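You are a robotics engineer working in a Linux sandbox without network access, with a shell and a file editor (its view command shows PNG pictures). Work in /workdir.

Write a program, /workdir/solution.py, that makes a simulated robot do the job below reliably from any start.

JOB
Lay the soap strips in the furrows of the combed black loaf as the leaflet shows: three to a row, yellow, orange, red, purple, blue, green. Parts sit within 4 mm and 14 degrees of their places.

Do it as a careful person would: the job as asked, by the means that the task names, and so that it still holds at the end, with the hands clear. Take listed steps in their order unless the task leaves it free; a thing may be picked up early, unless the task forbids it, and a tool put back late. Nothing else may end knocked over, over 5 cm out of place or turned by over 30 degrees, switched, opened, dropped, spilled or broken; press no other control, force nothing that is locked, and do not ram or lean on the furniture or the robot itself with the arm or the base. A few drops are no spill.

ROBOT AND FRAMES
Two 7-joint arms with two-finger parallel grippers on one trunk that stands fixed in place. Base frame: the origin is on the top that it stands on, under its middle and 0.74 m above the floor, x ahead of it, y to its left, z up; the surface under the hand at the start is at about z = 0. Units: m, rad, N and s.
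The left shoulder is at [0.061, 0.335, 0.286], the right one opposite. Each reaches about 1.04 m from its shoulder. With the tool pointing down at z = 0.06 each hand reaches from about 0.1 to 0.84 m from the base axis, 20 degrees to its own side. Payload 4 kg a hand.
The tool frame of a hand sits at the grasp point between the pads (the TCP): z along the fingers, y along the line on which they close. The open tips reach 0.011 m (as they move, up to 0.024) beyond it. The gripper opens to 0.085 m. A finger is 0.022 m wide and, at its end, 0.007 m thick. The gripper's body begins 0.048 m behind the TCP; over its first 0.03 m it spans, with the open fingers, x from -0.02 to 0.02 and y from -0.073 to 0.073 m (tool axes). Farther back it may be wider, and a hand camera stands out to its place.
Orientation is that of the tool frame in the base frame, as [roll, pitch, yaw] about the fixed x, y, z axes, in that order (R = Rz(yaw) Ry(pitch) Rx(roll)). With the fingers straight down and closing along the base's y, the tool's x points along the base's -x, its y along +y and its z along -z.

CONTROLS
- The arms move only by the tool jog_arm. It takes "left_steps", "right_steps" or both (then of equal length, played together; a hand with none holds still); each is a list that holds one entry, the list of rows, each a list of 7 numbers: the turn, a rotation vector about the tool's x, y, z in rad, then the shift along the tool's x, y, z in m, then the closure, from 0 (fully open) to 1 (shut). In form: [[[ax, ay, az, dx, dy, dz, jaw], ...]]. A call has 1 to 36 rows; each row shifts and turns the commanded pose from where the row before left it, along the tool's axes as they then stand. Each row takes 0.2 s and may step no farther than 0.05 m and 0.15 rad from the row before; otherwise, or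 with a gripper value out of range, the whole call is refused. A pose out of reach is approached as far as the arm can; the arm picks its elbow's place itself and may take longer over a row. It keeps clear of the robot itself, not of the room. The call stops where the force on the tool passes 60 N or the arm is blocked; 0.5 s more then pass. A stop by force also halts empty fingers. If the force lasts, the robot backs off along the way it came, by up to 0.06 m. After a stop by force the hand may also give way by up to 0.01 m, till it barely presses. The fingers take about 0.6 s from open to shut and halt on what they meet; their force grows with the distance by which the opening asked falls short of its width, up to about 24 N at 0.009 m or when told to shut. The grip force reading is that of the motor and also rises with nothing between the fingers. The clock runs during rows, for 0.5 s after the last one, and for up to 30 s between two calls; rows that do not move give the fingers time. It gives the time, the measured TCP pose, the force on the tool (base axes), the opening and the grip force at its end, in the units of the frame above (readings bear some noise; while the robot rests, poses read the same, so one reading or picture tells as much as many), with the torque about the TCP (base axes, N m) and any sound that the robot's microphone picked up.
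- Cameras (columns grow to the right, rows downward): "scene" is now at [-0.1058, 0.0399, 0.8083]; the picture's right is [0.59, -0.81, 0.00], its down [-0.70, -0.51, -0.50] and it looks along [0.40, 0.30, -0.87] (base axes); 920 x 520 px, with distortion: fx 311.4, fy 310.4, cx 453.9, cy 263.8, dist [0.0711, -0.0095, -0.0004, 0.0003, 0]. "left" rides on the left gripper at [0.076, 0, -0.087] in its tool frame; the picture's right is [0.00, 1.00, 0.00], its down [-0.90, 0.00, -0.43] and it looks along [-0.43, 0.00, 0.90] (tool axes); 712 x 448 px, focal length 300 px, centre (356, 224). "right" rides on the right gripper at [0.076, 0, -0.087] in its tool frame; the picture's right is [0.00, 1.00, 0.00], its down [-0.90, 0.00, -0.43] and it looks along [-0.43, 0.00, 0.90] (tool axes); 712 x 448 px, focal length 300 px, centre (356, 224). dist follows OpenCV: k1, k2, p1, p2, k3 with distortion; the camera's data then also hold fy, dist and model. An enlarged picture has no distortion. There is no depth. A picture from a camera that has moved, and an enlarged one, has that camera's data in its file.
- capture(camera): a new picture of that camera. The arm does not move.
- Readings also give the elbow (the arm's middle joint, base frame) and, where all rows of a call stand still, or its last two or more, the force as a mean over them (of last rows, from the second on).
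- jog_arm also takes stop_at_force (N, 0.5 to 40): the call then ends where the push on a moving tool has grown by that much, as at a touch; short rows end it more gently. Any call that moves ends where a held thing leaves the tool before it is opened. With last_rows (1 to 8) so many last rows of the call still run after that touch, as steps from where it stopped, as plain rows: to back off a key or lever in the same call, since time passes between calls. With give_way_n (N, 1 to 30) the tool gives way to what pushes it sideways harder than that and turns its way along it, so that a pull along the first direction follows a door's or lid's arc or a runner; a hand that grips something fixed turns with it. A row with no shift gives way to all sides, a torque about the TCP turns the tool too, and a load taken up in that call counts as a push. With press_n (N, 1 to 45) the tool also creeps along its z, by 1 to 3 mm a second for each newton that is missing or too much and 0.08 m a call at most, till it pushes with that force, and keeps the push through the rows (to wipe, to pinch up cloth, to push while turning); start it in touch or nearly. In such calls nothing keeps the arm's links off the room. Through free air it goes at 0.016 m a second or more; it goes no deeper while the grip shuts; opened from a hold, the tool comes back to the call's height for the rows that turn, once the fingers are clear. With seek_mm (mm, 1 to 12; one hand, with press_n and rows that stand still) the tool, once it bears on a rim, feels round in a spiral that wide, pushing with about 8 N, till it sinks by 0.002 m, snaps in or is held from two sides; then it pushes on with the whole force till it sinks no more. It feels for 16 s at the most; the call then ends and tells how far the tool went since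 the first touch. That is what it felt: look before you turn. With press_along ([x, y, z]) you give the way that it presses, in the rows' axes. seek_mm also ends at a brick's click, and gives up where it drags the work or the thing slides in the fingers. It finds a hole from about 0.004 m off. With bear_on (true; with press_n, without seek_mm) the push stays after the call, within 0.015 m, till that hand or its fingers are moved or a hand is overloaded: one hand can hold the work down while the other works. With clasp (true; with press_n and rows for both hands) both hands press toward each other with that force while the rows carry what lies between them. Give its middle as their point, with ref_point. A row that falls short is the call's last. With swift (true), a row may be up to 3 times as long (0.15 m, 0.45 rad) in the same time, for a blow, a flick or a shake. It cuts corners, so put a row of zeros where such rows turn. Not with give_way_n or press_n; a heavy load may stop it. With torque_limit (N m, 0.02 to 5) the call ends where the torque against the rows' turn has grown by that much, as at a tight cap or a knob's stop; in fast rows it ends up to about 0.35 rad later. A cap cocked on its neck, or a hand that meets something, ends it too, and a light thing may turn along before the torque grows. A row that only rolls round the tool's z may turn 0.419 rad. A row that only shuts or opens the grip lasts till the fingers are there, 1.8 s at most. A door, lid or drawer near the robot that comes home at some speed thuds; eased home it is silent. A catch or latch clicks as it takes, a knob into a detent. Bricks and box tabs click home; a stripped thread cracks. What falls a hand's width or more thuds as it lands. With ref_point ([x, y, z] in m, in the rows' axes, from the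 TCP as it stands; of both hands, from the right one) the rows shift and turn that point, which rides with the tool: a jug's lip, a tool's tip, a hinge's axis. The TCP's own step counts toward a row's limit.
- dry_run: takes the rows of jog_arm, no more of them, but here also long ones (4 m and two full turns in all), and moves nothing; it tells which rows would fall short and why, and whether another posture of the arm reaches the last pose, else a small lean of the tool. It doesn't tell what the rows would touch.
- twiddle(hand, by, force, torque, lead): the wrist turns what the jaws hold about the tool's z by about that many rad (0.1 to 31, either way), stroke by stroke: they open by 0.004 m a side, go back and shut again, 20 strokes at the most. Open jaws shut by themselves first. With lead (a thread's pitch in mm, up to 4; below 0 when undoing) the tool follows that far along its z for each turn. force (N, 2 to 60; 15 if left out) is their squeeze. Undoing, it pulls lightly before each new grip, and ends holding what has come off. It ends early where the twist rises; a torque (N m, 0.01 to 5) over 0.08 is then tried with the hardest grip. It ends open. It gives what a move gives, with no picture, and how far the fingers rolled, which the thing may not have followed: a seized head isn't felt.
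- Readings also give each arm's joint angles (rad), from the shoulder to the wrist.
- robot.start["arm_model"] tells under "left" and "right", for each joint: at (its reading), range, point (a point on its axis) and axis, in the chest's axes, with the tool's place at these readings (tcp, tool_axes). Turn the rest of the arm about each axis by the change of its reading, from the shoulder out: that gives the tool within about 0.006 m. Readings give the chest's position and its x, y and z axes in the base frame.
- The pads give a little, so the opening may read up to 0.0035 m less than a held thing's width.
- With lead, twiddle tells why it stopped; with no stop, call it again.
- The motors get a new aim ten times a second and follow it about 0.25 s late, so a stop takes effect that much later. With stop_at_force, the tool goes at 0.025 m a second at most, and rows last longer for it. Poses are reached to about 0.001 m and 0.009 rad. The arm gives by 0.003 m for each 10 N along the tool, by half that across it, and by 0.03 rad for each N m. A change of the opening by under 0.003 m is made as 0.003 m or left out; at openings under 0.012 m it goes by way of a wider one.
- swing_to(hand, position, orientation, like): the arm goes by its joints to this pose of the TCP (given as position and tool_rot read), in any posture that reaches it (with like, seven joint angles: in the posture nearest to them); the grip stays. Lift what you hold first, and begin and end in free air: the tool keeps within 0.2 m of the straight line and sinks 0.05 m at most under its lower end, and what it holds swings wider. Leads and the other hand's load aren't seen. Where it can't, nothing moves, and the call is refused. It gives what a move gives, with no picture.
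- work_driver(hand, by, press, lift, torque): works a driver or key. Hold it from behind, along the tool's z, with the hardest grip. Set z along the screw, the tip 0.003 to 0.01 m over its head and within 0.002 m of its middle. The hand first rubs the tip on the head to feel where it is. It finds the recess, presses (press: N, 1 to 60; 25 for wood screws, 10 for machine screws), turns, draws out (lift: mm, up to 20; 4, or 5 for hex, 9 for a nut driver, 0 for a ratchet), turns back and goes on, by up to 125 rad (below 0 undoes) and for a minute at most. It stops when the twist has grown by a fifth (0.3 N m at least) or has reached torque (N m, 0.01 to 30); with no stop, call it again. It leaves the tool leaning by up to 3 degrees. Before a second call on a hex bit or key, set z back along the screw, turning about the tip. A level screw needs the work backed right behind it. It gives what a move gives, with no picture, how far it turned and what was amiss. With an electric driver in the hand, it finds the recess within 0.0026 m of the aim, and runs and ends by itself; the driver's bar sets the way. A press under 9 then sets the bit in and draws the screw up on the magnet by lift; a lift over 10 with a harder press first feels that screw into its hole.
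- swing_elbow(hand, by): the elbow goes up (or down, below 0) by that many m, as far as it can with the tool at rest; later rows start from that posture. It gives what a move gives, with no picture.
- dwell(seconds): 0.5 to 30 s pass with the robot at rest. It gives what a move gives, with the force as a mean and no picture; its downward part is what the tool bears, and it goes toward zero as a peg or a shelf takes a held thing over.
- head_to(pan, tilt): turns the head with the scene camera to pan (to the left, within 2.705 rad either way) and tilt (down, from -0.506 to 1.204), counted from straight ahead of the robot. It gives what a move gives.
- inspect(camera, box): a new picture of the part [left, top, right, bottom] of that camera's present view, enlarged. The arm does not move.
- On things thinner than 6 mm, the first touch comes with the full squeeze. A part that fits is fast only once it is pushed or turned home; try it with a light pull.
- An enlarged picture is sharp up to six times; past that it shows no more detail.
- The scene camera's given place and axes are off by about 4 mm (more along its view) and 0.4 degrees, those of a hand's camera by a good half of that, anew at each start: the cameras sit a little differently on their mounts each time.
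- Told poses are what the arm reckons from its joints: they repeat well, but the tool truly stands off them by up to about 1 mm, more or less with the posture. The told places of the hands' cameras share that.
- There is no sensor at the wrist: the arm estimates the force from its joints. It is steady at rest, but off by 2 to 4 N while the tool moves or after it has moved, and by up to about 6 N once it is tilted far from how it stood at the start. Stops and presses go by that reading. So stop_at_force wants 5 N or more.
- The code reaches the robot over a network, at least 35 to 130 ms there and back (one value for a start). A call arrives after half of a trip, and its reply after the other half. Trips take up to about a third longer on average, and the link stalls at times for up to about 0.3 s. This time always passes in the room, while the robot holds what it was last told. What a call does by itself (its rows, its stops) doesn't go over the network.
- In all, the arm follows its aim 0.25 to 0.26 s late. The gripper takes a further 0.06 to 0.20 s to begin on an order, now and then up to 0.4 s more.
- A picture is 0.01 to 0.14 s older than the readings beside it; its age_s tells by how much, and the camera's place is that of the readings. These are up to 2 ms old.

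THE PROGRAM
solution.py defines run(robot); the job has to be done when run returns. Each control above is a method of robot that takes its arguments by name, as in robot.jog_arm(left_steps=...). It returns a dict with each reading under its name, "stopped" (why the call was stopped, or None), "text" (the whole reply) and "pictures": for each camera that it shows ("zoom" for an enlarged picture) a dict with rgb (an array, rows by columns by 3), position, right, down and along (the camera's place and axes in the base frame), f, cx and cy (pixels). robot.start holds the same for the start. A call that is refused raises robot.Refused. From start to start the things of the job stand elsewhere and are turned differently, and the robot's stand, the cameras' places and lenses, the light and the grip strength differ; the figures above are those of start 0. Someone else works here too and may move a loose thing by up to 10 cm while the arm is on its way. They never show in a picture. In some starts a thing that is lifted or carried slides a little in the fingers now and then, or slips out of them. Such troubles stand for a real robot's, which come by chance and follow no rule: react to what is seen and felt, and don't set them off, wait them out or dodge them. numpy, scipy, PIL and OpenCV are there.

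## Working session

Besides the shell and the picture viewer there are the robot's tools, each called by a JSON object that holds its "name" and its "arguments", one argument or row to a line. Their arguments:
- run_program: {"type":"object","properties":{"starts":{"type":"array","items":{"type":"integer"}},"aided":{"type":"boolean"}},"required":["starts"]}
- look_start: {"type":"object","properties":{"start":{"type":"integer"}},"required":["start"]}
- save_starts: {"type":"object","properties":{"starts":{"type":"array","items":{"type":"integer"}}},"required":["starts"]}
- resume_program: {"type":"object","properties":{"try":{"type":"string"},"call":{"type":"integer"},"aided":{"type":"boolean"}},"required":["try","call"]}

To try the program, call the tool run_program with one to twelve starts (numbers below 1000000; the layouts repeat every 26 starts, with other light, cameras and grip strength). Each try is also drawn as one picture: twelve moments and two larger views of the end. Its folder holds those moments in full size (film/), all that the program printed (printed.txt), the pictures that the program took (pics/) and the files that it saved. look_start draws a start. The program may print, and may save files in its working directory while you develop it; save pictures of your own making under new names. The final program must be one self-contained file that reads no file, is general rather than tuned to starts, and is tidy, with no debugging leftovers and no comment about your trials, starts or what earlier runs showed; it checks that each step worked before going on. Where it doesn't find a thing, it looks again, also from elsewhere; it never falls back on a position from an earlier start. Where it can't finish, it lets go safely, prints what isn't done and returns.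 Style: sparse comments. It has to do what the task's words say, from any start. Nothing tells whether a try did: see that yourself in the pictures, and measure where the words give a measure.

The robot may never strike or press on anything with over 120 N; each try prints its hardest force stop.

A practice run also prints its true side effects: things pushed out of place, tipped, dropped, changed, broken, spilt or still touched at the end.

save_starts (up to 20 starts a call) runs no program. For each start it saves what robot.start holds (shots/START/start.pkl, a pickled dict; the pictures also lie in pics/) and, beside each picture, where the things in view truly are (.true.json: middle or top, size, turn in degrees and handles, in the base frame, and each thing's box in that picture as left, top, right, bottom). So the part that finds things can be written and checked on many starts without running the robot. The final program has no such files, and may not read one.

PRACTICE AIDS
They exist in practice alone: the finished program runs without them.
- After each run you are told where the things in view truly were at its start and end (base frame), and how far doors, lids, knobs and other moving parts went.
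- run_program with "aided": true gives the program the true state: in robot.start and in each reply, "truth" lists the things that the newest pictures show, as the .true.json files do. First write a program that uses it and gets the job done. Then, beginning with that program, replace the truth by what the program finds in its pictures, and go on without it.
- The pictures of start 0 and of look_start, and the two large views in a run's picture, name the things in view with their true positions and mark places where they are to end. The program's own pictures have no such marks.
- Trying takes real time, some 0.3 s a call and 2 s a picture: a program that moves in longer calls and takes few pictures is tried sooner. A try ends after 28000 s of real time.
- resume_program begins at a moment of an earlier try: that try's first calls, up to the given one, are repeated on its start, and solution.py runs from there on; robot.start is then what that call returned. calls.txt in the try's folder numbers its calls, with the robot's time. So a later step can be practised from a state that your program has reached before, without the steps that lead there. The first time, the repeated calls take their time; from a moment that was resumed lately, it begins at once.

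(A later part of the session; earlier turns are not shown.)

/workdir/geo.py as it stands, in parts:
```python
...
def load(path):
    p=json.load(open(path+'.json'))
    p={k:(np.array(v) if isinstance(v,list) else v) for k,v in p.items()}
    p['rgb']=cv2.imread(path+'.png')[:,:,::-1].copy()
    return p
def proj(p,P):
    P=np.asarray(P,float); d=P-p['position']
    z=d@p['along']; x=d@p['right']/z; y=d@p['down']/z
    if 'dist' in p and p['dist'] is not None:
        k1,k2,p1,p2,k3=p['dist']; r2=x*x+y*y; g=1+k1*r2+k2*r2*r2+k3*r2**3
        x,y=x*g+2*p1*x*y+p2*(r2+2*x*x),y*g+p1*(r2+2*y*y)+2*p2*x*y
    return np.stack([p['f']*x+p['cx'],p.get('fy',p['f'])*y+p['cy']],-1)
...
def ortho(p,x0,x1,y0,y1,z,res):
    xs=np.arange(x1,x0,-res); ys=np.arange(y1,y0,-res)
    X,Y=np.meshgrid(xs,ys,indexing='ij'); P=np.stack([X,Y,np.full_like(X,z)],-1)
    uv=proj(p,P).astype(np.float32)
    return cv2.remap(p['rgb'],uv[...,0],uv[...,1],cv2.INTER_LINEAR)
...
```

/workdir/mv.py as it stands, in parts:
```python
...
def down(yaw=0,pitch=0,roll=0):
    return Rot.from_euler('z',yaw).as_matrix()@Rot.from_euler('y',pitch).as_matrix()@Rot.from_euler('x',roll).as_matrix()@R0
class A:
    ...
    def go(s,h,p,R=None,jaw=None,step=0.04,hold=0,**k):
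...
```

View /workdir/v/m.png

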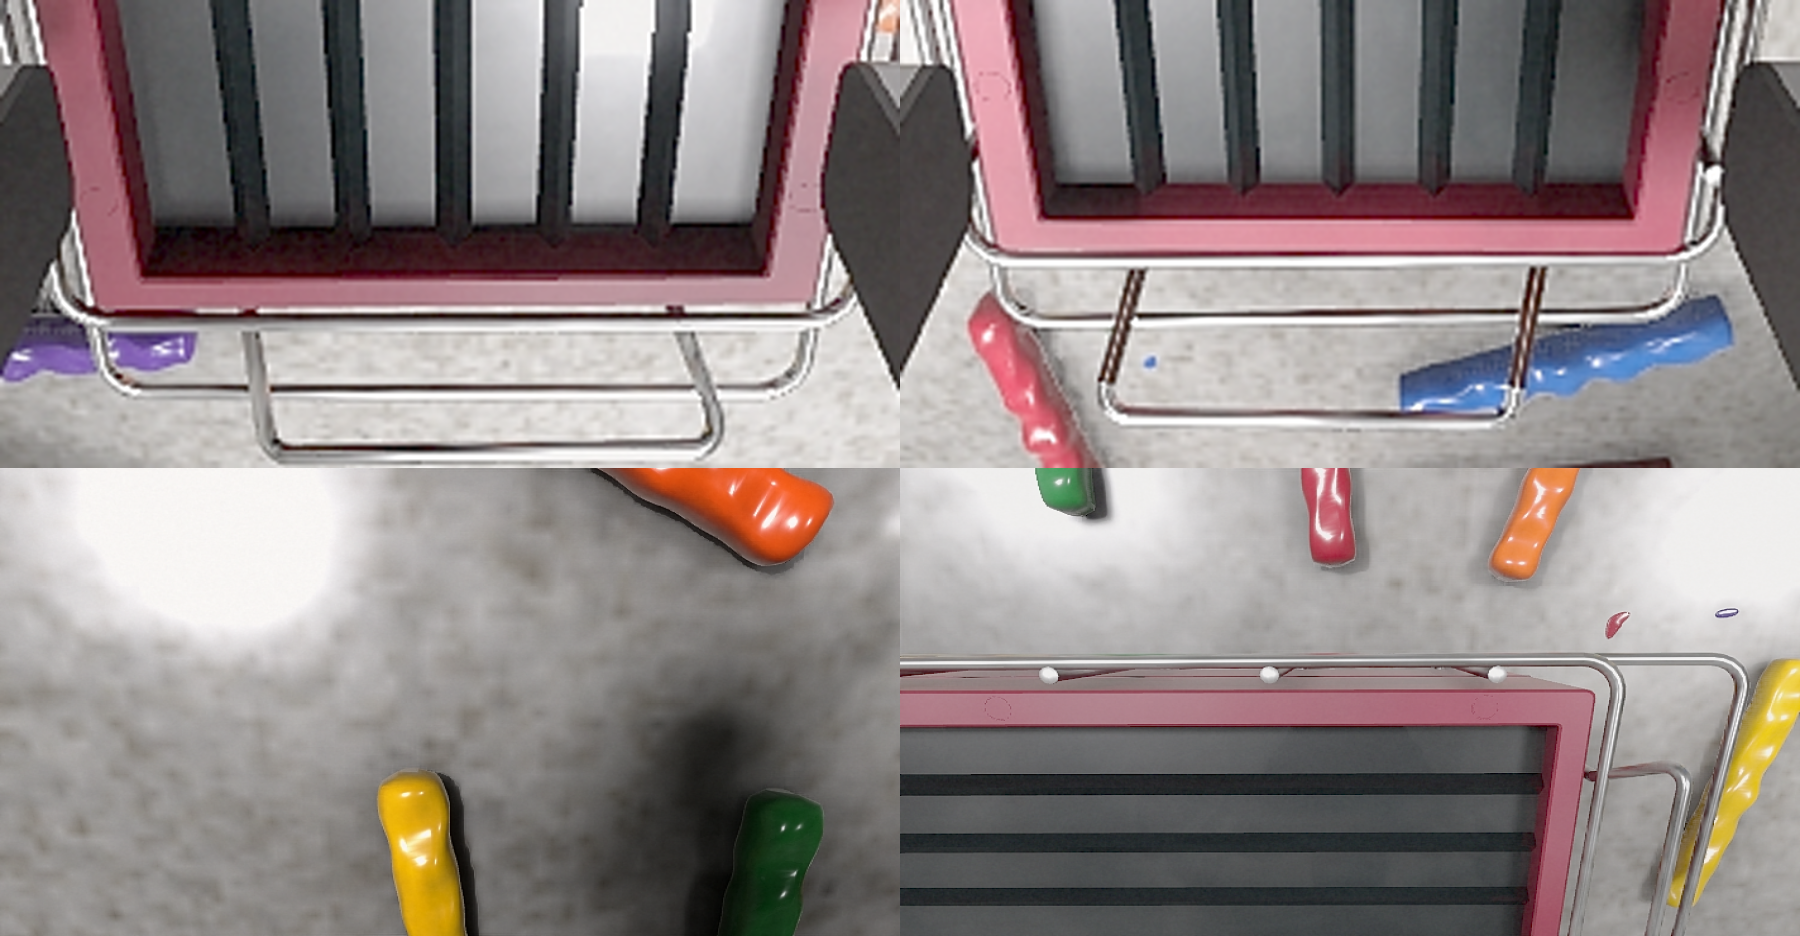

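```bash
cd /workdir; cat > meas.py <<'E'
from geo import *
from scipy.optimize import least_squares
from scipy.ndimage import map_coordinates
D='runs/005_start2/pics/'
names=['003','007','010','014','017','020','024','027','030','037','041']
ps=[load(D+n+'_left') for n in names]
for z in (0.095,0.1,0.105):
    ims=[ortho(p,0.31,0.47,-0.11,0.27,z,0.0005) for p in (ps[0],ps[4],ps[6],ps[9])]
    cv2.imwrite(f'v/o{z}.png',np.vstack(ims)[:,:,::-1])
cv2.imwrite('v/m.png',np.hstack([cv2.imread(f'v/o{z}.png') for z in (0.095,0.105)]))
E
python meas.py
```

```text
(no output)
```

View /workdir/v/m.png

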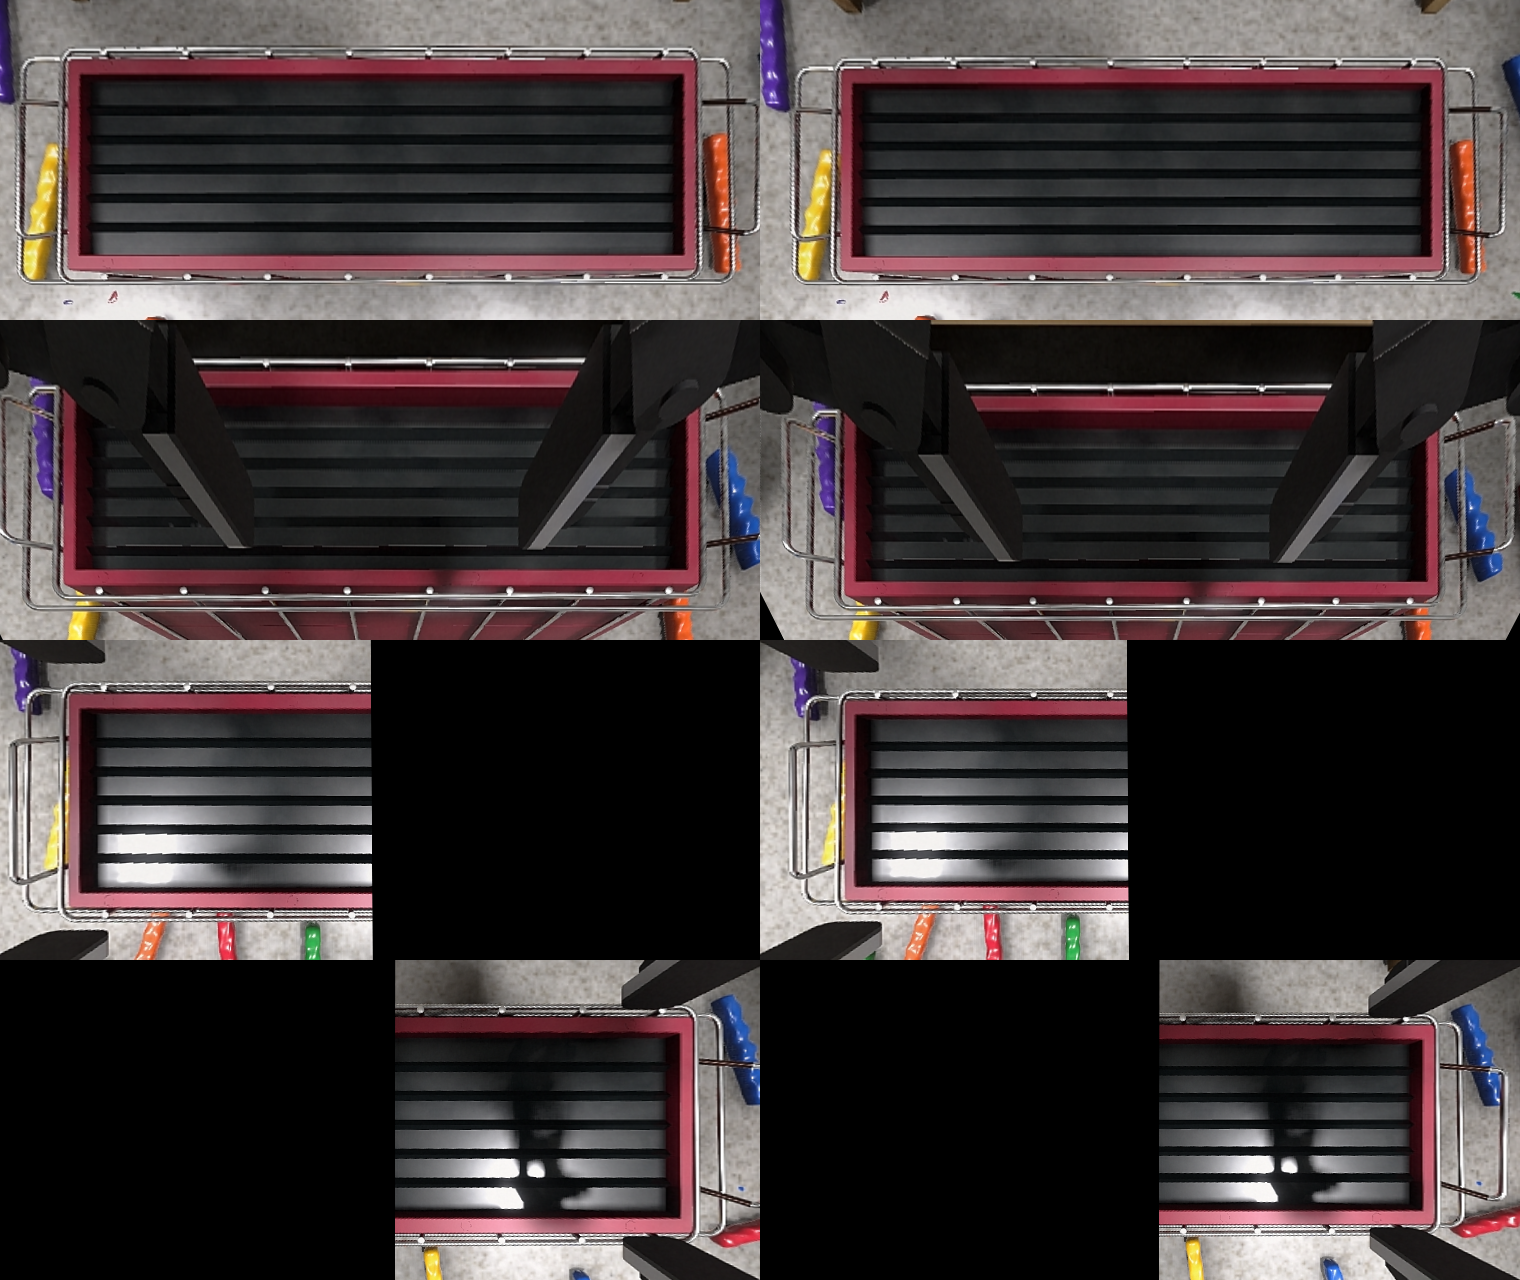

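```bash
cd /workdir; cat > meas.py <<'E'
from geo import *
from scipy.optimize import least_squares
from scipy.ndimage import map_coordinates
from scipy.spatial.transform import Rotation as Rot
D='runs/005_start2/pics/'
names=['003','007','010','014','017','020','024','027','030','037','041','034']
ps=[load(D+n+'_left') for n in names]
def cam(p,c):
    B=np.stack([p['right'],p['down'],p['along']],1)
    q=dict(p); q['position']=p['position']+B@c[:3]; B=B@Rot.from_rotvec(c[3:6]).as_matrix()
    q['right'],q['down'],q['along']=B.T; q['f']=p['f']*(1+c[6]); q['cx']=p['cx']-0.5;q['cy']=p['cy']-0.5
    return q
def edges(m):
    cx,cy,yaw,z,Lo,Wo,Li,Wi,zf,pit,hw=m
    E=[]
    t=np.linspace(-.93,.93,40);t2=np.linspace(-.8,.8,14)
    for s in (-1,1):
        E.append(('o',np.c_[np.full(40,s*Wo/2),t*Li/2,np.full(40,z)],(s,0)))
        E.append(('o',np.c_[t2*Wi/2,np.full(14,s*Lo/2),np.full(14,z)],(0,s)))
        E.append(('i',np.c_[np.full(40,s*Wi/2),t*Li/2,np.full(40,z)],(-s,0)))
        E.append(('i',np.c_[t2*Wi/2,np.full(14,s*Li/2),np.full(14,z)],(0,-s)))
        for k in range(-2,3):
            E.append(('r',np.c_[np.full(40,k*pit+s*hw),t*Li/2*.9,np.full(40,zf)],(-s,0)))
    R=Rot.from_euler('z',yaw).as_matrix()
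    return [(k,P@R.T+[cx,cy,0],R@np.r_[n,0]) for k,P,n in E]
x=np.r_[0.3875,0.078,0,0.098,0.314,0.105,0.302,0.092,0.088,0.0152,0.0023,np.zeros(7)]
for it,w in enumerate([4,3,2.5,2,2,2]):
    obs=[]
    for vi,p in enumerate(ps):
        q=cam(p,x[11:]); im=p['rgb'].astype(float)
        red=im[...,0]-im[...,1]; lum=im.sum(2)/3
        for ei,(k,P,n) in enumerate(edges(x[:11])):
            view=(q['position']-P)@n
            uv=proj(q,P); tang=proj(q,P+1e-3*np.cross([0,0,1],n))-uv; nn=np.c_[-tang[:,1],tang[:,0]]; nn/=np.linalg.norm(nn,axis=1)[:,None]
            nn*=np.sign(((proj(q,P+1e-3*n)-uv)*nn).sum(1))[:,None]
            ch=red if k=='o' else im[...,0] if k=='i' else lum
            s=np.arange(-w,w+.01,.1)
            S=uv[:,None]+s[None,:,None]*nn[:,None]
            f=lambda S:map_coordinates(ch,[S[...,1],S[...,0]],order=1)
            g=f(S-.7*nn[:,None])-f(S+.7*nn[:,None])
            j=g.argmax(1); gm=g.max(1)
            ok=(gm>(20 if k!='r' else 12))&(j>0)&(j<len(s)-1)&(uv[:,0]>5)&(uv[:,0]<707)&(uv[:,1]>5)&(uv[:,1]<255)
            if k=='o': ok&=view<0
            if k=='r': ok&=np.abs(view)<0.5*(q['position'][2]-0.09)
            if ok.any(): obs.append((vi,ei,ok,S[np.arange(len(j)),j][ok],nn[ok],k))
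    def res(x,parts=False):
        E=edges(x[:11]); qs=[cam(p,x[11:]) for p in ps]
        r=[((proj(qs[vi],E[ei][1][ok])-o)*nn).sum(1) for vi,ei,ok,o,nn,k in obs]
        return r if parts else np.concatenate(r+[[x[-1]*3000]])
    x=least_squares(res,x,loss='soft_l1',f_scale=.3,x_scale=1e-3).x
    r=res(x); print(np.round(x*1000,2),len(r),np.median(abs(r)))
E
python meas.py
```

```text
[ 3.8875e+02  8.0160e+01 -3.7000e-01  9.9530e+01  3.0810e+02  1.0361e+02
  2.9675e+02  8.9030e+01  9.1600e+01  1.4750e+01  2.5700e+00  9.3000e-01
  1.2800e+00  1.5300e+00 -9.0000e-02 -1.2700e+00  3.0000e-01 -2.0000e-02] 2686 0.15416441869935255
[ 3.8879e+02  8.0400e+01 -7.4000e-01  9.9540e+01  3.0757e+02  1.0360e+02
  2.9585e+02  8.9050e+01  9.1580e+01  1.4750e+01  2.5700e+00  1.0300e+00
  1.3100e+00  1.5600e+00 -1.0000e-01 -1.9700e+00  3.9000e-01 -2.0000e-02] 3114 0.16982456597430562
[ 3.8878e+02  8.0400e+01 -7.3000e-01  9.9580e+01  3.0755e+02  1.0357e+02
  2.9586e+02  8.9040e+01  9.1610e+01  1.4750e+01  2.5700e+00  1.0200e+00
  1.3300e+00  1.5400e+00 -8.0000e-02 -1.8800e+00  3.8000e-01 -2.0000e-02] 3122 0.19043764956188025
[ 3.8878e+02  8.0400e+01 -7.3000e-01  9.9580e+01  3.0755e+02  1.0357e+02
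  2.9585e+02  8.9040e+01  9.1610e+01  1.4750e+01  2.5700e+00  1.0200e+00
  1.3200e+00  1.5400e+00 -7.0000e-02 -1.8700e+00  3.9000e-01 -1.0000e-02] 3121 0.19758400227532147
[ 3.8878e+02  8.0400e+01 -7.3000e-01  9.9580e+01  3.0755e+02  1.0357e+02
  2.9585e+02  8.9040e+01  9.1610e+01  1.4750e+01  2.5700e+00  1.0200e+00
  1.3200e+00  1.5400e+00 -8.0000e-02 -1.8700e+00  3.9000e-01 -1.0000e-02] 3121 0.19912559012531464
[ 3.8878e+02  8.0400e+01 -7.2000e-01  9.9570e+01  3.0755e+02  1.0357e+02
  2.9586e+02  8.9040e+01  9.1610e+01  1.4750e+01  2.5700e+00  1.0200e+00
  1.3300e+00  1.5500e+00 -6.0000e-02 -1.8700e+00  3.8000e-01 -1.0000e-02] 3121 0.1979436436457136
```

```bash
cd /workdir; cat > lay.py <<'E'
from geo import *
import pickle
def find(p):
    res=0.002
    im=ortho(p,0.1,0.7,-0.5,0.9,0.0996,res).astype(np.float32)+4
    R,G,B=im[...,0],im[...,1],im[...,2]
    red=np.clip(((R-G)/R-0.25)/0.25,0,1)*(B>G*0.9)
    dark=((im.max(2)<90)&(red<0.3)&(im.max(2)>5)).astype(np.float32)
    best=None
    for yaw in np.radians(np.arange(-10,10.1,1)):
        X,Y=np.meshgrid(np.arange(45,-46,-1)*res,np.arange(90,-91,-1)*res,indexing='ij')
        u=X*np.cos(yaw)+Y*np.sin(yaw);v=-X*np.sin(yaw)+Y*np.cos(yaw)
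        box=lambda a,b:((abs(u)<a)&(abs(v)<b)).astype(np.float32)
        ring=box(.052,.154)-box(.0445,.148); inn=box(.04,.143); out=box(.058,.16)-box(.053,.155)
        sc=cv2.filter2D(red.astype(np.float32),-1,ring/ring.sum()-inn/inn.sum()-.5*out/out.sum())+cv2.filter2D(dark,-1,inn/inn.sum())
        i,j=np.unravel_index(sc.argmax(),sc.shape)
        if best is None or sc[i,j]>best[0]: best=(sc[i,j],0.7-i*res,0.9-j*res,yaw)
    return best
out={}
ims=[]
for s in range(26):
    p=load(f'shots/{s}/pics/000_scene'); b=find(p)
    l=load(f'shots/{s}/pics/000_left'); bl=find(l)
    print(s,np.round(b,3),np.round(bl,3))
    out[s]=bl[1:] if bl[0]>1.0 else b[1:]
pickle.dump(out,open('mould.pkl','wb'))
W=np.full((900,1100,3),255,np.uint8)
px=lambda x,y:(int(550-y*1000*1.2),int(330-x*1000*1.2))
cv2.rectangle(W,px(.052,.154),px(-.052,-.154),(0,0,200),2)
for s in range(26):
    T=json.load(open(f'shots/{s}/pics/000_scene.true.json'))['things']
    for t in T:
        c=np.array(t['centre'][:2])-out[s][:2]; a=np.radians(t['yaw']); d=.0475*np.array([np.cos(a),np.sin(a)])
        cv2.line(W,px(*(c-d)),px(*(c+d)),(120,120,120),1)
        db=min(np.hypot(t['centre'][0]-.06,t['centre'][1]-.33),np.hypot(t['centre'][0]-.06,t['centre'][1]+.33))
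        dm=np.hypot(*t['centre'][:2])
        dd=np.hypot(max(abs(c[0])-.052,0),max(abs(c[1])-.154,0))
        if dd<0.065 or db<0.15 or dm<0.13:
            print(s,t['name'][:6],t['centre'][:2],t['yaw'],'rel',np.round(c,3),'mould',round(dd,3),'base',round(db,3),'mast',round(dm,3))
        if dd<0.065: cv2.line(W,px(*(c-d)),px(*(c+d)),(255,0,0),2);cv2.putText(W,str(s),px(*c),0,.5,(0,0,255),1)
cv2.imwrite('v/m.png',W)
E
python lay.py
```

```text
0 [1.626 0.386 0.48  0.   ] [1.7   0.386 0.48  0.   ]
1 [1.902 0.392 0.078 0.   ] [0.575 0.646 0.32  0.175]
2 [1.888 0.394 0.084 0.   ] [1.417 0.388 0.08  0.   ]
3 [1.862 0.396 0.278 0.   ] [1.786 0.388 0.284 0.   ]
4 [1.809 0.392 0.286 0.   ] [0.899 0.388 0.282 0.   ]
5 [1.909 0.396 0.28  0.   ] [1.559 0.392 0.282 0.   ]
6 [1.864 0.388 0.092 0.   ] [1.819 0.388 0.08  0.   ]
7 [1.809 0.394 0.49  0.   ] [1.528 0.386 0.482 0.   ]
8 [1.835 0.39  0.09  0.   ] [1.937 0.386 0.08  0.   ]
9 [1.825 0.398 0.492 0.   ] [1.448 0.384 0.5   0.   ]
10 [1.805 0.394 0.49  0.   ] [1.445 0.39  0.512 0.   ]
11 [1.866 0.38  0.086 0.   ] [0.646 0.39  0.108 0.   ]
12 [1.888 0.394 0.29  0.   ] [0.733 0.392 0.284 0.   ]
13 [1.908 0.394 0.288 0.   ] [0.614 0.39  0.284 0.   ]
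14 [1.851 0.388 0.084 0.   ] [1.851 0.384 0.08  0.   ]
15 [1.824 0.394 0.184 0.   ] [0.751 0.7   0.332 0.   ]
16 [1.828 0.394 0.388 0.   ] [1.685 0.39  0.38  0.   ]
17 [1.903 0.38  0.08  0.   ] [1.674 0.388 0.082 0.   ]
18 [1.854 0.388 0.186 0.   ] [1.167 0.392 0.184 0.   ]
19 [1.82  0.396 0.082 0.   ] [0.726 0.7   0.092 0.   ]
20 [1.932 0.386 0.08  0.   ] [1.039 0.39  0.08  0.   ]
21 [1.729 0.38  0.482 0.   ] [1.472 0.39  0.482 0.   ]
22 [1.869 0.388 0.278 0.   ] [1.77  0.39  0.282 0.   ]
23 [1.848 0.398 0.492 0.   ] [1.479 0.394 0.48  0.   ]
24 [1.855 0.388 0.284 0.   ] [1.829 0.39  0.282 0.   ]
25 [1.86  0.39  0.128 0.   ] [0.601 0.7   0.9   0.   ]
0 yellow [0.269, 0.417] -41.0 rel [-0.117 -0.063] mould 0.065 base 0.226 mast 0.496
0 red so [0.49, 0.424] -67.0 rel [ 0.104 -0.056] mould 0.052 base 0.44 mast 0.648
0 blue s [0.166, 0.263] -85.0 rel [-0.22  -0.217] mould 0.179 base 0.125 mast 0.311
1 yellow [0.166, 0.355] 175.0 rel [-0.226  0.277] mould 0.213 base 0.109 mast 0.392
2 yellow [0.192, 0.386] -157.0 rel [-0.196  0.306] mould 0.209 base 0.143 mast 0.431
2 purple [0.076, 0.237] -155.0 rel [-0.312  0.157] mould 0.26 base 0.094 mast 0.249
3 blue s [0.137, 0.303] -104.0 rel [-0.251  0.019] mould 0.199 base 0.082 mast 0.333
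4 orange [0.151, 0.268] -84.0 rel [-0.241 -0.018] mould 0.189 base 0.11 mast 0.308
5 purple [0.094, 0.207] 70.0 rel [-0.298 -0.075] mould 0.246 base 0.128 mast 0.227
5 blue s [0.044, 0.121] 99.0 rel [-0.348 -0.161] mould 0.296 base 0.21 mast 0.129
6 yellow [0.103, 0.207] -84.0 rel [-0.285  0.127] mould 0.233 base 0.13 mast 0.231
6 red so [0.501, 0.005] -86.0 rel [ 0.113 -0.075] mould 0.061 base 0.548 mast 0.501
7 yellow [0.407, 0.7] -3.0 rel [0.021 0.218] mould 0.064 base 0.507 mast 0.81
7 orange [0.382, 0.27] 4.0 rel [-0.004 -0.212] mould 0.058 base 0.328 mast 0.468
8 red so [0.149, -0.265] -166.0 rel [-0.237 -0.345] mould 0.266 base 0.11 mast 0.304
8 purple [0.177, 0.388] 13.0 rel [-0.209  0.308] mould 0.22 base 0.131 mast 0.426
9 yellow [0.45, 0.712] 12.0 rel [0.066 0.212] mould 0.06 base 0.546 mast 0.842
9 orange [0.494, 0.474] 100.0 rel [ 0.11  -0.026] mould 0.058 base 0.457 mast 0.685
9 red so [0.125, 0.419] 76.0 rel [-0.259 -0.081] mould 0.207 base 0.11 mast 0.437
9 red so [0.168, 0.372] 89.0 rel [-0.216 -0.128] mould 0.164 base 0.116 mast 0.408
10 orange [0.206, 0.319] 29.0 rel [-0.184 -0.193] mould 0.138 base 0.146 mast 0.38
10 red so [0.37, 0.709] -6.0 rel [-0.02   0.197] mould 0.043 base 0.49 mast 0.8
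10 purple [0.171, 0.388] 2.0 rel [-0.219 -0.124] mould 0.167 base 0.125 mast 0.424
11 yellow [0.092, -0.016] 79.0 rel [-0.288 -0.102] mould 0.236 base 0.316 mast 0.093
11 orange [0.126, 0.213] -111.0 rel [-0.254  0.127] mould 0.202 base 0.134 mast 0.247
11 orange [0.485, -0.099] -83.0 rel [ 0.105 -0.185] mould 0.061 base 0.484 mast 0.495
11 purple [0.168, 0.339] -157.0 rel [-0.212  0.253] mould 0.188 base 0.108 mast 0.378
11 blue s [0.264, -0.063] 37.0 rel [-0.116 -0.149] mould 0.064 base 0.336 mast 0.271
12 yellow [0.166, 0.307] 101.0 rel [-0.228  0.017] mould 0.176 base 0.108 mast 0.349
12 orange [0.034, 0.114] 76.0 rel [-0.36  -0.176] mould 0.309 base 0.218 mast 0.119
12 red so [0.107, 0.035] 44.0 rel [-0.287 -0.255] mould 0.256 base 0.299 mast 0.113
13 blue s [0.12, -0.035] -124.0 rel [-0.274 -0.323] mould 0.279 base 0.301 mast 0.125
13 green  [0.157, 0.266] 103.0 rel [-0.237 -0.022] mould 0.185 base 0.116 mast 0.309
14 yellow [0.269, 0.147] -157.0 rel [-0.115  0.067] mould 0.063 base 0.278 mast 0.307
14 orange [0.192, -0.275] 71.0 rel [-0.192 -0.355] mould 0.245 base 0.143 mast 0.335
14 red so [0.487, 0.121] 77.0 rel [0.103 0.041] mould 0.051 base 0.475 mast 0.502
14 blue s [0.128, 0.003] 80.0 rel [-0.256 -0.077] mould 0.204 base 0.334 mast 0.128
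15 orange [0.101, 0.224] 80.0 rel [-0.293  0.04 ] mould 0.241 base 0.114 mast 0.246
16 orange [0.373, 0.163] 163.0 rel [-0.017 -0.217] mould 0.063 base 0.355 mast 0.407
16 red so [0.279, 0.467] -129.0 rel [-0.111  0.087] mould 0.059 base 0.258 mast 0.544
16 red so [0.15, 0.276] -78.0 rel [-0.24  -0.104] mould 0.188 base 0.105 mast 0.314
17 yellow [0.157, 0.227] 69.0 rel [-0.231  0.145] mould 0.179 base 0.141 mast 0.276
18 yellow [0.428, 0.395] 1.0 rel [0.036 0.211] mould 0.057 base 0.374 mast 0.582
18 blue s [0.105, 0.194] -79.0 rel [-0.287  0.01 ] mould 0.235 base 0.143 mast 0.221
19 yellow [0.12, 0.026] 157.0 rel [-0.276 -0.056] mould 0.224 base 0.31 mast 0.123
19 yellow [0.177, 0.376] 3.0 rel [-0.219  0.294] mould 0.218 base 0.126 mast 0.416
20 yellow [0.163, 0.342] -87.0 rel [-0.227  0.262] mould 0.206 base 0.104 mast 0.379
20 orange [0.136, 0.244] -31.0 rel [-0.254  0.164] mould 0.202 base 0.115 mast 0.279
20 green  [0.094, 0.022] 71.0 rel [-0.296 -0.058] mould 0.244 base 0.31 mast 0.097
21 purple [0.48, 0.535] 92.0 rel [0.09  0.053] mould 0.038 base 0.467 mast 0.719
21 blue s [0.198, 0.28] -2.0 rel [-0.192 -0.202] mould 0.148 base 0.147 mast 0.343
22 yellow [0.416, 0.496] -6.0 rel [0.026 0.214] mould 0.06 base 0.393 mast 0.647
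22 red so [0.089, 0.215] 74.0 rel [-0.301 -0.067] mould 0.249 base 0.119 mast 0.233
22 blue s [0.189, 0.322] 149.0 rel [-0.201  0.04 ] mould 0.149 base 0.129 mast 0.373
23 orange [0.167, 0.328] 0.0 rel [-0.227 -0.152] mould 0.175 base 0.107 mast 0.368
23 purple [0.489, 0.667] -102.0 rel [0.095 0.187] mould 0.054 base 0.546 mast 0.827
23 purple [0.148, 0.266] 179.0 rel [-0.246 -0.214] mould 0.203 base 0.109 mast 0.304
23 blue s [0.145, 0.418] -77.0 rel [-0.249 -0.062] mould 0.197 base 0.122 mast 0.442
24 yellow [0.377, 0.493] -2.0 rel [-0.013  0.211] mould 0.057 base 0.356 mast 0.621
24 orange [0.18, 0.309] 178.0 rel [-0.21   0.027] mould 0.158 base 0.122 mast 0.358
25 orange [0.283, -0.001] -127.0 rel [-0.107 -0.129] mould 0.055 base 0.397 mast 0.283
25 red so [0.448, -0.089] 8.0 rel [ 0.058 -0.217] mould 0.063 base 0.457 mast 0.457
25 green  [0.104, -0.073] -119.0 rel [-0.286 -0.201] mould 0.239 base 0.261 mast 0.127
```

View /workdir/v/m.png

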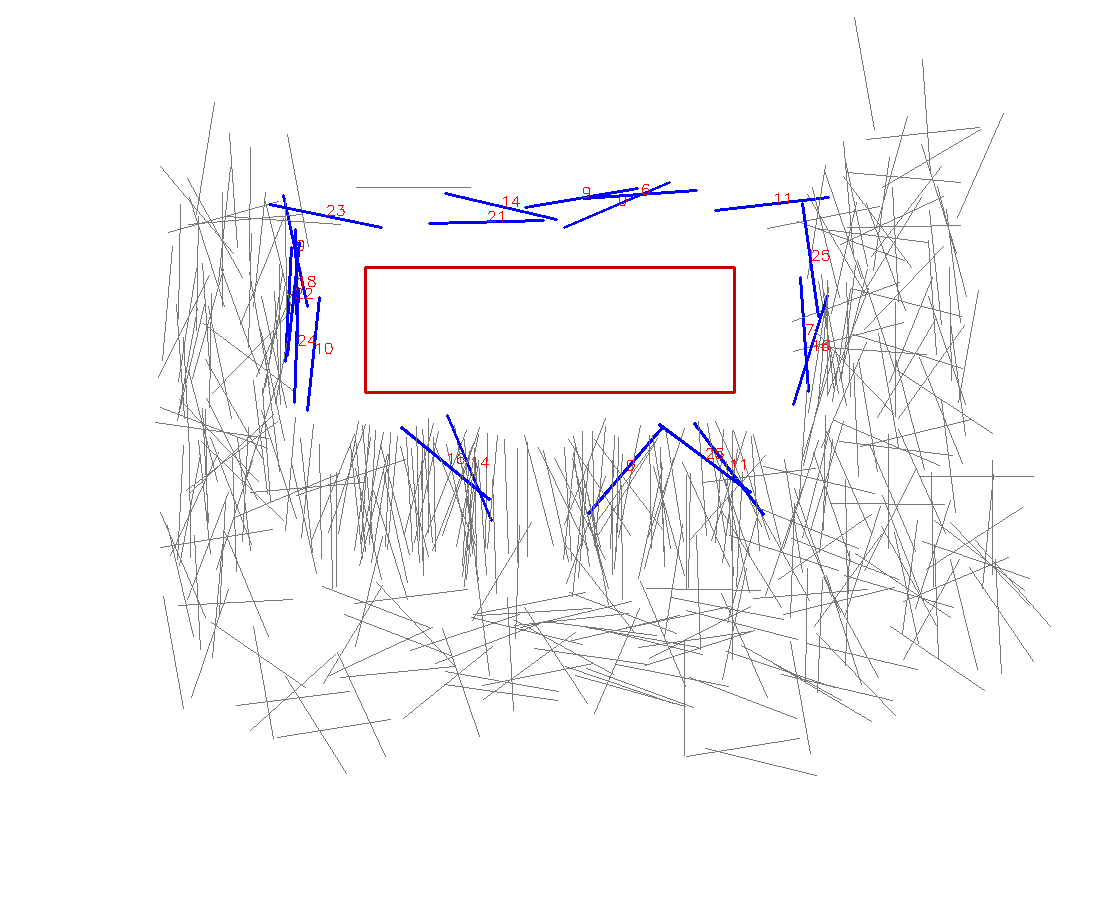

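```bash
cd /workdir; cat mv.py > solution.py; cat >> solution.py <<'E'
def tr(robot,i):
    t=robot.capture(camera='left')['truth'][i]; print('   truth',t['name'],t['centre'],t['yaw'],t['tilt'],t['size'],t['foot_top_z'])
def run(robot):
    a=A(robot)
    a.go('right',[0.40,-0.3,0.3],down())
    a.go('left',[0.27,0.015,0.2],down(0))
    for j in (0.3,0.5,0.6,0.7,0.75,0.8,0.85,0.9,1,0.845):
        a.go('left',[0.27,0.015,0.2],down(0),jaw=j,hold=3)
    a.go('left',[0.27,0.0,0.035],down(0))
    a.go('left',[0.27,0.0,0.015],down(0),step=0.001,stop_at_force=5)
    a.go('left',[0.27,0.0,0.06],down(0),jaw=0.7)
    R=down(np.radians(8))
    a.go('left',[0.238,0.054,0.06],R)
    for z in (0.037,0.036,0.035,0.034,0.033,0.031,0.028):
        a.go('left',[0.238,0.054,z+0.001],R,jaw=0.7)
        a.go('left',[0.238,0.054,z],R,jaw=0.7)
        a.go('left',[0.238,0.054,z],R,jaw=1,hold=3)
        a.go('left',[0.238,0.054,z+0.02],R)
        tr(robot,0)
        a.go('left',[0.238,0.054,z+0.0005],R,step=0.01)
        a.go('left',[0.238,0.054,z+0.0005],R,jaw=0.7,hold=3)
        tr(robot,0)
E
```

```text
(no output)
```

{"name": "run_program", "arguments": {
  "starts": [2],
  "aided": true
}}

```text
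start 2: the program ran to its end; ended at 74 s after 72 calls; force stops 0; side effects: none; picture: runs/006_start2/film.png
truly, at the start (base frame, m): yellow soap strip middle [0.238, 0.054, 0.007], turned 8.0 degrees; yellow soap strip middle [0.192, 0.386, 0.007], turned -157.0 degrees; yellow soap strip middle [0.38, 0.31, 0.007], turned -12.0 degrees; orange soap strip middle [0.264, 0.249, 0.007], turned 161.0 degrees; orange soap strip middle [0.124, 0.069, 0.007], turned -119.0 degrees; orange soap strip middle [0.387, -0.151, 0.007], turned 6.0 degrees; red soap strip middle [0.302, -0.225, 0.007], turned 104.0 degrees; red soap strip middle [0.258, 0.182, 0.007], turned 5.0 degrees; red soap strip middle [0.441, -0.256, 0.007], turned -173.0 degrees; purple soap strip middle [0.076, 0.237, 0.007], turned -155.0 degrees; purple soap strip middle [0.504, 0.344, 0.007], turned 4.0 degrees; purple soap strip middle [0.123, -0.045, 0.007], turned 108.0 degrees; blue soap strip middle [0.216, -0.076, 0.007], turned 12.0 degrees; blue soap strip middle [0.116, -0.18, 0.007], turned -103.0 degrees; blue soap strip middle [0.449, -0.2, 0.007], turned 20.0 degrees; green soap strip middle [0.206, -0.214, 0.007], turned -159.0 degrees
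truly, at the end (base frame, m): yellow soap strip middle [0.238, 0.054, 0.006], turned 8.0 degrees; yellow soap strip middle [0.192, 0.386, 0.007], turned -157.0 degrees; yellow soap strip middle [0.38, 0.31, 0.007], turned -12.0 degrees; orange soap strip middle [0.264, 0.249, 0.007], turned 161.0 degrees; orange soap strip middle [0.124, 0.069, 0.007], turned -119.0 degrees; orange soap strip middle [0.387, -0.151, 0.007], turned 6.0 degrees; red soap strip middle [0.302, -0.225, 0.007], turned 104.0 degrees; red soap strip middle [0.258, 0.182, 0.007], turned 5.0 degrees; red soap strip middle [0.441, -0.256, 0.007], turned -173.0 degrees; purple soap strip middle [0.076, 0.237, 0.007], turned -155.0 degrees; purple soap strip middle [0.504, 0.344, 0.007], turned 4.0 degrees; purple soap strip middle [0.123, -0.045, 0.007], turned 108.0 degrees; blue soap strip middle [0.216, -0.076, 0.007], turned 12.0 degrees; blue soap strip middle [0.116, -0.18, 0.007], turned -103.0 degrees; blue soap strip middle [0.449, -0.2, 0.007], turned 20.0 degrees; green soap strip middle [0.206, -0.214, 0.007], turned -159.0 degrees
0.238 0.054 0.053] err [-0.4  2.7 -5. ] rot [ 0.0088 -0.0008  0.003 ] w 0.0 F [1.8, 1.9, -1.3] 15.6 stopped in row 1 (left hand): the held thing left the tool; the commanded pose is now the measured one [] 57.2
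   truth yellow soap strip [0.238, 0.056, 0.006] 8.0 90 [0.095, 0.013, 0.015] [0.0, 0.013]
go left [0.238  0.054  0.0335] err [-0.1  0.2  3. ] rot [0.0016 0.0002 0.002 ] w 0.0 F [1.1, 1.8, 9.2] 10.2 None [] 58.3
go left [0.238  0.054  0.0335] err [-0.5  0.1 -3.3] rot [0.0016 0.0002 0.002 ] w 0.026 F [2.5, 0.7, -1.1] 0.0 None [] 60.0
   truth yellow soap strip [0.238, 0.054, 0.006] 8.0 90 [0.095, 0.013, 0.015] [0.0, 0.013]
go left [0.238 0.054 0.032] err [ 0.4 -0.4  0.4] rot [-0.0055 -0.0008 -0.005 ] w 0.026 F [0.7, 2.3, -0.8] 0.1 None [] 61.0
go left [0.238 0.054 0.031] err [ 0.6 -0.5  0.1] rot [0.0036 0.0005 0.005 ] w 0.026 F [1.6, 1.6, -0.7] 0.1 None [] 61.8
go left [0.238 0.054 0.031] err [-0.7  0.6 -0.1] rot [-0.0055 -0.0008 -0.005 ] w 0.0149 F [0.0, 1.3, -0.3] 19.4 None [] 63.2
go left [0.238 0.054 0.051] err [ 0.5 -0.3  0.5] rot [ 0.0038 -0.0015  0.004 ] w 0.0143 F [1.3, 2.9, 0.6] 19.9 None [] 64.0
   truth yellow soap strip [0.238, 0.053, 0.027] 8.0 90 [0.095, 0.013, 0.015] [0.02, 0.033]
go left [0.238  0.054  0.0315] err [-0.3  0.5 -0.5] rot [-0.0038  0.0015 -0.003 ] w 0.0143 F [1.3, 0.2, -0.3] 19.7 None [] 65.5
go left [0.238  0.054  0.0315] err [-0.1 -0.5 -0.6] rot [ 0.0053  0.0028 -0.003 ] w 0.0257 F [0.5, 1.7, -0.9] 0.1 None [] 66.9
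   truth yellow soap strip [0.237, 0.054, 0.006] 8.0 90 [0.095, 0.013, 0.015] [0.0, 0.013]
go left [0.238 0.054 0.029] err [-0.1  0.4  0.9] rot [-0.0038  0.0015  0.005 ] w 0.0257 F [0.9, -0.2, 0.0] 0.0 None [] 67.9
go left [0.238 0.054 0.028] err [ 0.  -0.7  0.1] rot [ 0.0055  0.0008 -0.004 ] w 0.0257 F [0.9, 0.5, 0.8] 0.0 None [] 68.7
go left [0.238 0.054 0.028] err [ 0.1  1.  -0.5] rot [-0.0012 -0.0032  0.006 ] w 0.0143 F [1.5, 0.7, -0.3] 19.7 None [] 70.1
go left [0.238 0.054 0.048] err [-0.4 -0.7  0.8] rot [-0.001  -0.0042 -0.003 ] w 0.0143 F [0.6, 1.8, 0.0] 20.0 None [] 71.0
   truth yellow soap strip [0.237, 0.053, 0.027] 8.0 90 [0.095, 0.013, 0.015] [0.021, 0.034]
go left [0.238  0.054  0.0285] err [ 0.4 -0.1 -0.7] rot [ 0.0009  0.0052 -0.003 ] w 0.0143 F [0.1, 1.7, 0.1] 19.5 None [] 72.3
go left [0.238  0.054  0.0285] err [-0.4  0.   0.1] rot [ 0.001  -0.0039  0.005 ] w 0.0257 F [2.3, 3.0, 0.0] 0.0 None [] 73.7
   truth yellow soap strip [0.238, 0.054, 0.006] 8.0 90 [0.095, 0.013, 0.015] [0.0, 0.013]
```

```bash
cd /workdir; cat runs/006_start2/printed.txt | sed 's/rot \[[^]]*\]//; s/go left//' | cut -c1-150
```

```text
go right [ 0.4 -0.3  0.3] err [ 1.   0.9 -0.3]  w 0.0853 F [-0.5, 0.0, -0.9] 0.0 None [] 2.2
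 [0.27  0.015 0.2  ] err [-0.5 -0.1 -0.9]  w 0.0853 F [1.1, 0.9, -0.4] 0.0 None [] 4.8
 [0.27  0.015 0.2  ] err [ 0.5 -0.3  0.5]  w 0.0592 F [-0.2, 1.2, -0.2] 0.1 None [] 6.2
 [0.27  0.015 0.2  ] err [-0.5  0.2 -0.4]  w 0.0425 F [1.0, 1.3, -0.9] 0.1 None [] 7.7
 [0.27  0.015 0.2  ] err [0.6 0.  0.6]  w 0.0344 F [0.3, 1.5, -0.7] 0.1 None [] 9.1
 [0.27  0.015 0.2  ] err [-0.5 -0.1 -0.3]  w 0.0251 F [1.3, 2.8, -0.1] 0.1 None [] 10.5
 [0.27  0.015 0.2  ] err [0.6 0.  0.5]  w 0.0211 F [-0.3, 1.4, 0.7] 0.0 None [] 11.9
 [0.27  0.015 0.2  ] err [-0.6 -0.3 -0.7]  w 0.017 F [0.6, 1.7, 0.2] 0.0 None [] 13.3
 [0.27  0.015 0.2  ] err [0.3 0.7 0.1]  w 0.0124 F [0.7, 0.1, 0.8] 0.1 None [] 14.8
 [0.27  0.015 0.2  ] err [ 0.5 -0.1  0.2]  w 0.0087 F [0.2, 1.7, 1.1] 0.0 None [] 16.2
 [0.27  0.015 0.2  ] err [-0.4 -0.1  0.3]  w 0.0 F [-0.3, 1.6, 2.0] 15.6 None [] 17.6
 [0.27  0.015 0.2  ] err [-0.4  0.   0.3]  w 0.0127 F [-0.2, 1.1, 0.0] 0.0 None [] 19.1
 [0.27  0.    0.035] err [ 0.1 -0.6 -0.9]  w 0.0127 F [0.9, 2.5, 0.6] 0.2 None [] 20.7
 [0.27  0.    0.015] err [ 0.6 -1.1  9.4]  w 0.0127 F [0.4, 3.5, 0.2] 0.1 stopped in row 13 (left hand): the force on the tool changed by as much as w
 [0.27 0.   0.06] err [-0.4  0.2 -0.3]  w 0.026 F [0.6, 1.5, -0.5] 0.0 None [] 25.3
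 [0.238 0.054 0.06 ] err [-0.1  0.6 -0.3]  w 0.026 F [-0.2, 1.8, 0.9] 0.1 None [] 26.3
 [0.238 0.054 0.038] err [-0.5 -0.1  0.2]  w 0.026 F [1.4, 3.2, 0.9] 0.1 None [] 27.3
 [0.238 0.054 0.037] err [ 0.6 -0.3  0.2]  w 0.026 F [-0.2, 3.8, -0.2] 0.0 None [] 28.1
 [0.238 0.054 0.037] err [-0.4 -0.3  1.4]  w 0.0 F [0.3, 3.5, 4.1] 10.7 None [] 29.5
 [0.238 0.054 0.057] err [ 0.1  0.3 -1. ]  w 0.0 F [-0.4, 0.8, -0.1] 15.8 stopped in row 1 (left hand): the held thing left the tool; the commanded po
   truth yellow soap strip [0.238, 0.053, 0.007] 8.0 0 [0.095, 0.013, 0.015] [0.0, 0.015]
 [0.238  0.054  0.0375] err [-0.6  0.   1. ]  w 0.0 F [1.2, 3.9, 1.7] 9.7 None [] 31.5
 [0.238  0.054  0.0375] err [ 0.6  0.1 -1.2]  w 0.026 F [0.1, 0.5, 1.5] 0.1 None [] 32.9
   truth yellow soap strip [0.238, 0.045, 0.008] 8.0 53 [0.095, 0.013, 0.015] [-0.002, 0.017]
 [0.238 0.054 0.037] err [-0.5  0.   0.4]  w 0.026 F [1.3, 1.4, -0.3] 0.0 None [] 33.9
 [0.238 0.054 0.036] err [0.4 0.1 0.5]  w 0.026 F [1.1, 1.8, 0.0] 0.0 None [] 34.7
 [0.238 0.054 0.036] err [ 0.8 -1.4  2.7]  w 0.0 F [0.8, 1.5, 7.2] 10.1 None [] 36.1
 [0.238 0.054 0.056] err [-0.8  1.5 -2.9]  w 0.0 F [0.3, 0.7, -0.1] 16.7 stopped in row 1 (left hand): the held thing left the tool; the commanded pos
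   truth yellow soap strip [0.238, 0.048, 0.006] 8.0 90 [0.095, 0.013, 0.015] [0.0, 0.013]
 [0.238  0.054  0.0365] err [-0.9 -0.5  0.2]  w 0.0 F [0.6, 0.7, 2.6] 16.0 None [] 38.1
 [0.238  0.054  0.0365] err [ 0.9  0.6 -0.1]  w 0.026 F [-0.2, 0.3, -1.4] 0.0 None [] 39.5
   truth yellow soap strip [0.239, 0.044, 0.006] 8.0 90 [0.095, 0.013, 0.015] [0.0, 0.013]
 [0.238 0.054 0.036] err [-0.6  0.  -0.1]  w 0.026 F [1.3, 2.4, 0.5] 0.4 None [] 40.7
 [0.238 0.054 0.035] err [ 1.1  0.1 -0.2]  w 0.026 F [0.4, 1.2, 0.4] 0.0 None [] 41.5
 [0.238 0.054 0.035] err [-0.5  0.1  1.6]  w 0.0 F [-0.4, 2.8, 4.6] 10.1 None [] 43.0
 [0.238 0.054 0.055] err [-0.1 -0.1 -1.5]  w 0.0 F [0.4, 2.1, 0.2] 15.5 stopped in row 1 (left hand): the held thing left the tool; the commanded pose
   truth yellow soap strip [0.238, 0.053, 0.006] 8.0 90 [0.095, 0.013, 0.015] [0.0, 0.013]
 [0.238  0.054  0.0355] err [-0.5  0.1  1.1]  w 0.0 F [0.4, 2.2, 5.7] 10.2 None [] 45.0
 [0.238  0.054  0.0355] err [ 0.4  0.  -1. ]  w 0.026 F [1.5, 1.2, 0.3] 0.1 None [] 46.4
   truth yellow soap strip [0.237, 0.054, 0.006] 8.0 90 [0.095, 0.013, 0.015] [0.0, 0.013]
 [0.238 0.054 0.035] err [ 0.5  0.1 -0.5]  w 0.026 F [1.5, 3.0, -0.3] 0.1 None [] 47.4
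 [0.238 0.054 0.034] err [-0.1  0.3  0.5]  w 0.026 F [0.0, 1.8, -0.5] 0.1 None [] 48.2
 [0.238 0.054 0.034] err [ 0.1 -0.8  2.6]  w 0.0 F [-0.1, 3.6, 9.8] 9.5 None [] 49.6
 [0.238 0.054 0.054] err [-0.1  0.3 -2.8]  w 0.0 F [1.2, 0.5, 0.4] 16.5 stopped in row 1 (left hand): the held thing left the tool; the commanded pose
   truth yellow soap strip [0.237, 0.054, 0.006] 8.0 90 [0.095, 0.013, 0.015] [0.0, 0.013]
 [0.238  0.054  0.0345] err [-0.1  0.   2.2]  w 0.0 F [0.6, 2.6, 7.0] 10.0 None [] 51.6
 [0.238  0.054  0.0345] err [-0.3 -0.1 -2.3]  w 0.026 F [1.0, 1.4, 0.2] 0.1 None [] 53.1
   truth yellow soap strip [0.237, 0.054, 0.006] 8.0 90 [0.095, 0.013, 0.015] [0.0, 0.013]
 [0.238 0.054 0.034] err [ 0.1 -0.3  0.2]  w 0.026 F [0.5, 1.1, 0.0] 0.2 None [] 54.0
 [0.238 0.054 0.033] err [-0.2  0.   0. ]  w 0.026 F [1.6, 0.3, -0.7] 0.0 None [] 54.9
 [0.238 0.054 0.033] err [ 0.6 -1.9  4.8]  w 0.0031 F [1.3, 1.9, 11.1] 15.2 None [] 56.3
 [0.238 0.054 0.053] err [-0.4  2.7 -5. ]  w 0.0 F [1.8, 1.9, -1.3] 15.6 stopped in row 1 (left hand): the held thing left the tool; the commanded pos
   truth yellow soap strip [0.238, 0.056, 0.006] 8.0 90 [0.095, 0.013, 0.015] [0.0, 0.013]
 [0.238  0.054  0.0335] err [-0.1  0.2  3. ]  w 0.0 F [1.1, 1.8, 9.2] 10.2 None [] 58.3
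 [0.238  0.054  0.0335] err [-0.5  0.1 -3.3]  w 0.026 F [2.5, 0.7, -1.1] 0.0 None [] 60.0
   truth yellow soap strip [0.238, 0.054, 0.006] 8.0 90 [0.095, 0.013, 0.015] [0.0, 0.013]
 [0.238 0.054 0.032] err [ 0.4 -0.4  0.4]  w 0.026 F [0.7, 2.3, -0.8] 0.1 None [] 61.0
 [0.238 0.054 0.031] err [ 0.6 -0.5  0.1]  w 0.026 F [1.6, 1.6, -0.7] 0.1 None [] 61.8
 [0.238 0.054 0.031] err [-0.7  0.6 -0.1]  w 0.0149 F [0.0, 1.3, -0.3] 19.4 None [] 63.2
 [0.238 0.054 0.051] err [ 0.5 -0.3  0.5]  w 0.0143 F [1.3, 2.9, 0.6] 19.9 None [] 64.0
   truth yellow soap strip [0.238, 0.053, 0.027] 8.0 90 [0.095, 0.013, 0.015] [0.02, 0.033]
 [0.238  0.054  0.0315] err [-0.3  0.5 -0.5]  w 0.0143 F [1.3, 0.2, -0.3] 19.7 None [] 65.5
 [0.238  0.054  0.0315] err [-0.1 -0.5 -0.6]  w 0.0257 F [0.5, 1.7, -0.9] 0.1 None [] 66.9
   truth yellow soap strip [0.237, 0.054, 0.006] 8.0 90 [0.095, 0.013, 0.015] [0.0, 0.013]
 [0.238 0.054 0.029] err [-0.1  0.4  0.9]  w 0.0257 F [0.9, -0.2, 0.0] 0.0 None [] 67.9
 [0.238 0.054 0.028] err [ 0.  -0.7  0.1]  w 0.0257 F [0.9, 0.5, 0.8] 0.0 None [] 68.7
 [0.238 0.054 0.028] err [ 0.1  1.  -0.5]  w 0.0143 F [1.5, 0.7, -0.3] 19.7 None [] 70.1
 [0.238 0.054 0.048] err [-0.4 -0.7  0.8]  w 0.0143 F [0.6, 1.8, 0.0] 20.0 None [] 71.0
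   truth yellow soap strip [0.237, 0.053, 0.027] 8.0 90 [0.095, 0.013, 0.015] [0.021, 0.034]
 [0.238  0.054  0.0285] err [ 0.4 -0.1 -0.7]  w 0.0143 F [0.1, 1.7, 0.1] 19.5 None [] 72.3
 [0.238  0.054  0.0285] err [-0.4  0.   0.1]  w 0.0257 F [2.3, 3.0, 0.0] 0.0 None [] 73.7
   truth yellow soap strip [0.238, 0.054, 0.006] 8.0 90 [0.095, 0.013, 0.015] [0.0, 0.013]
```

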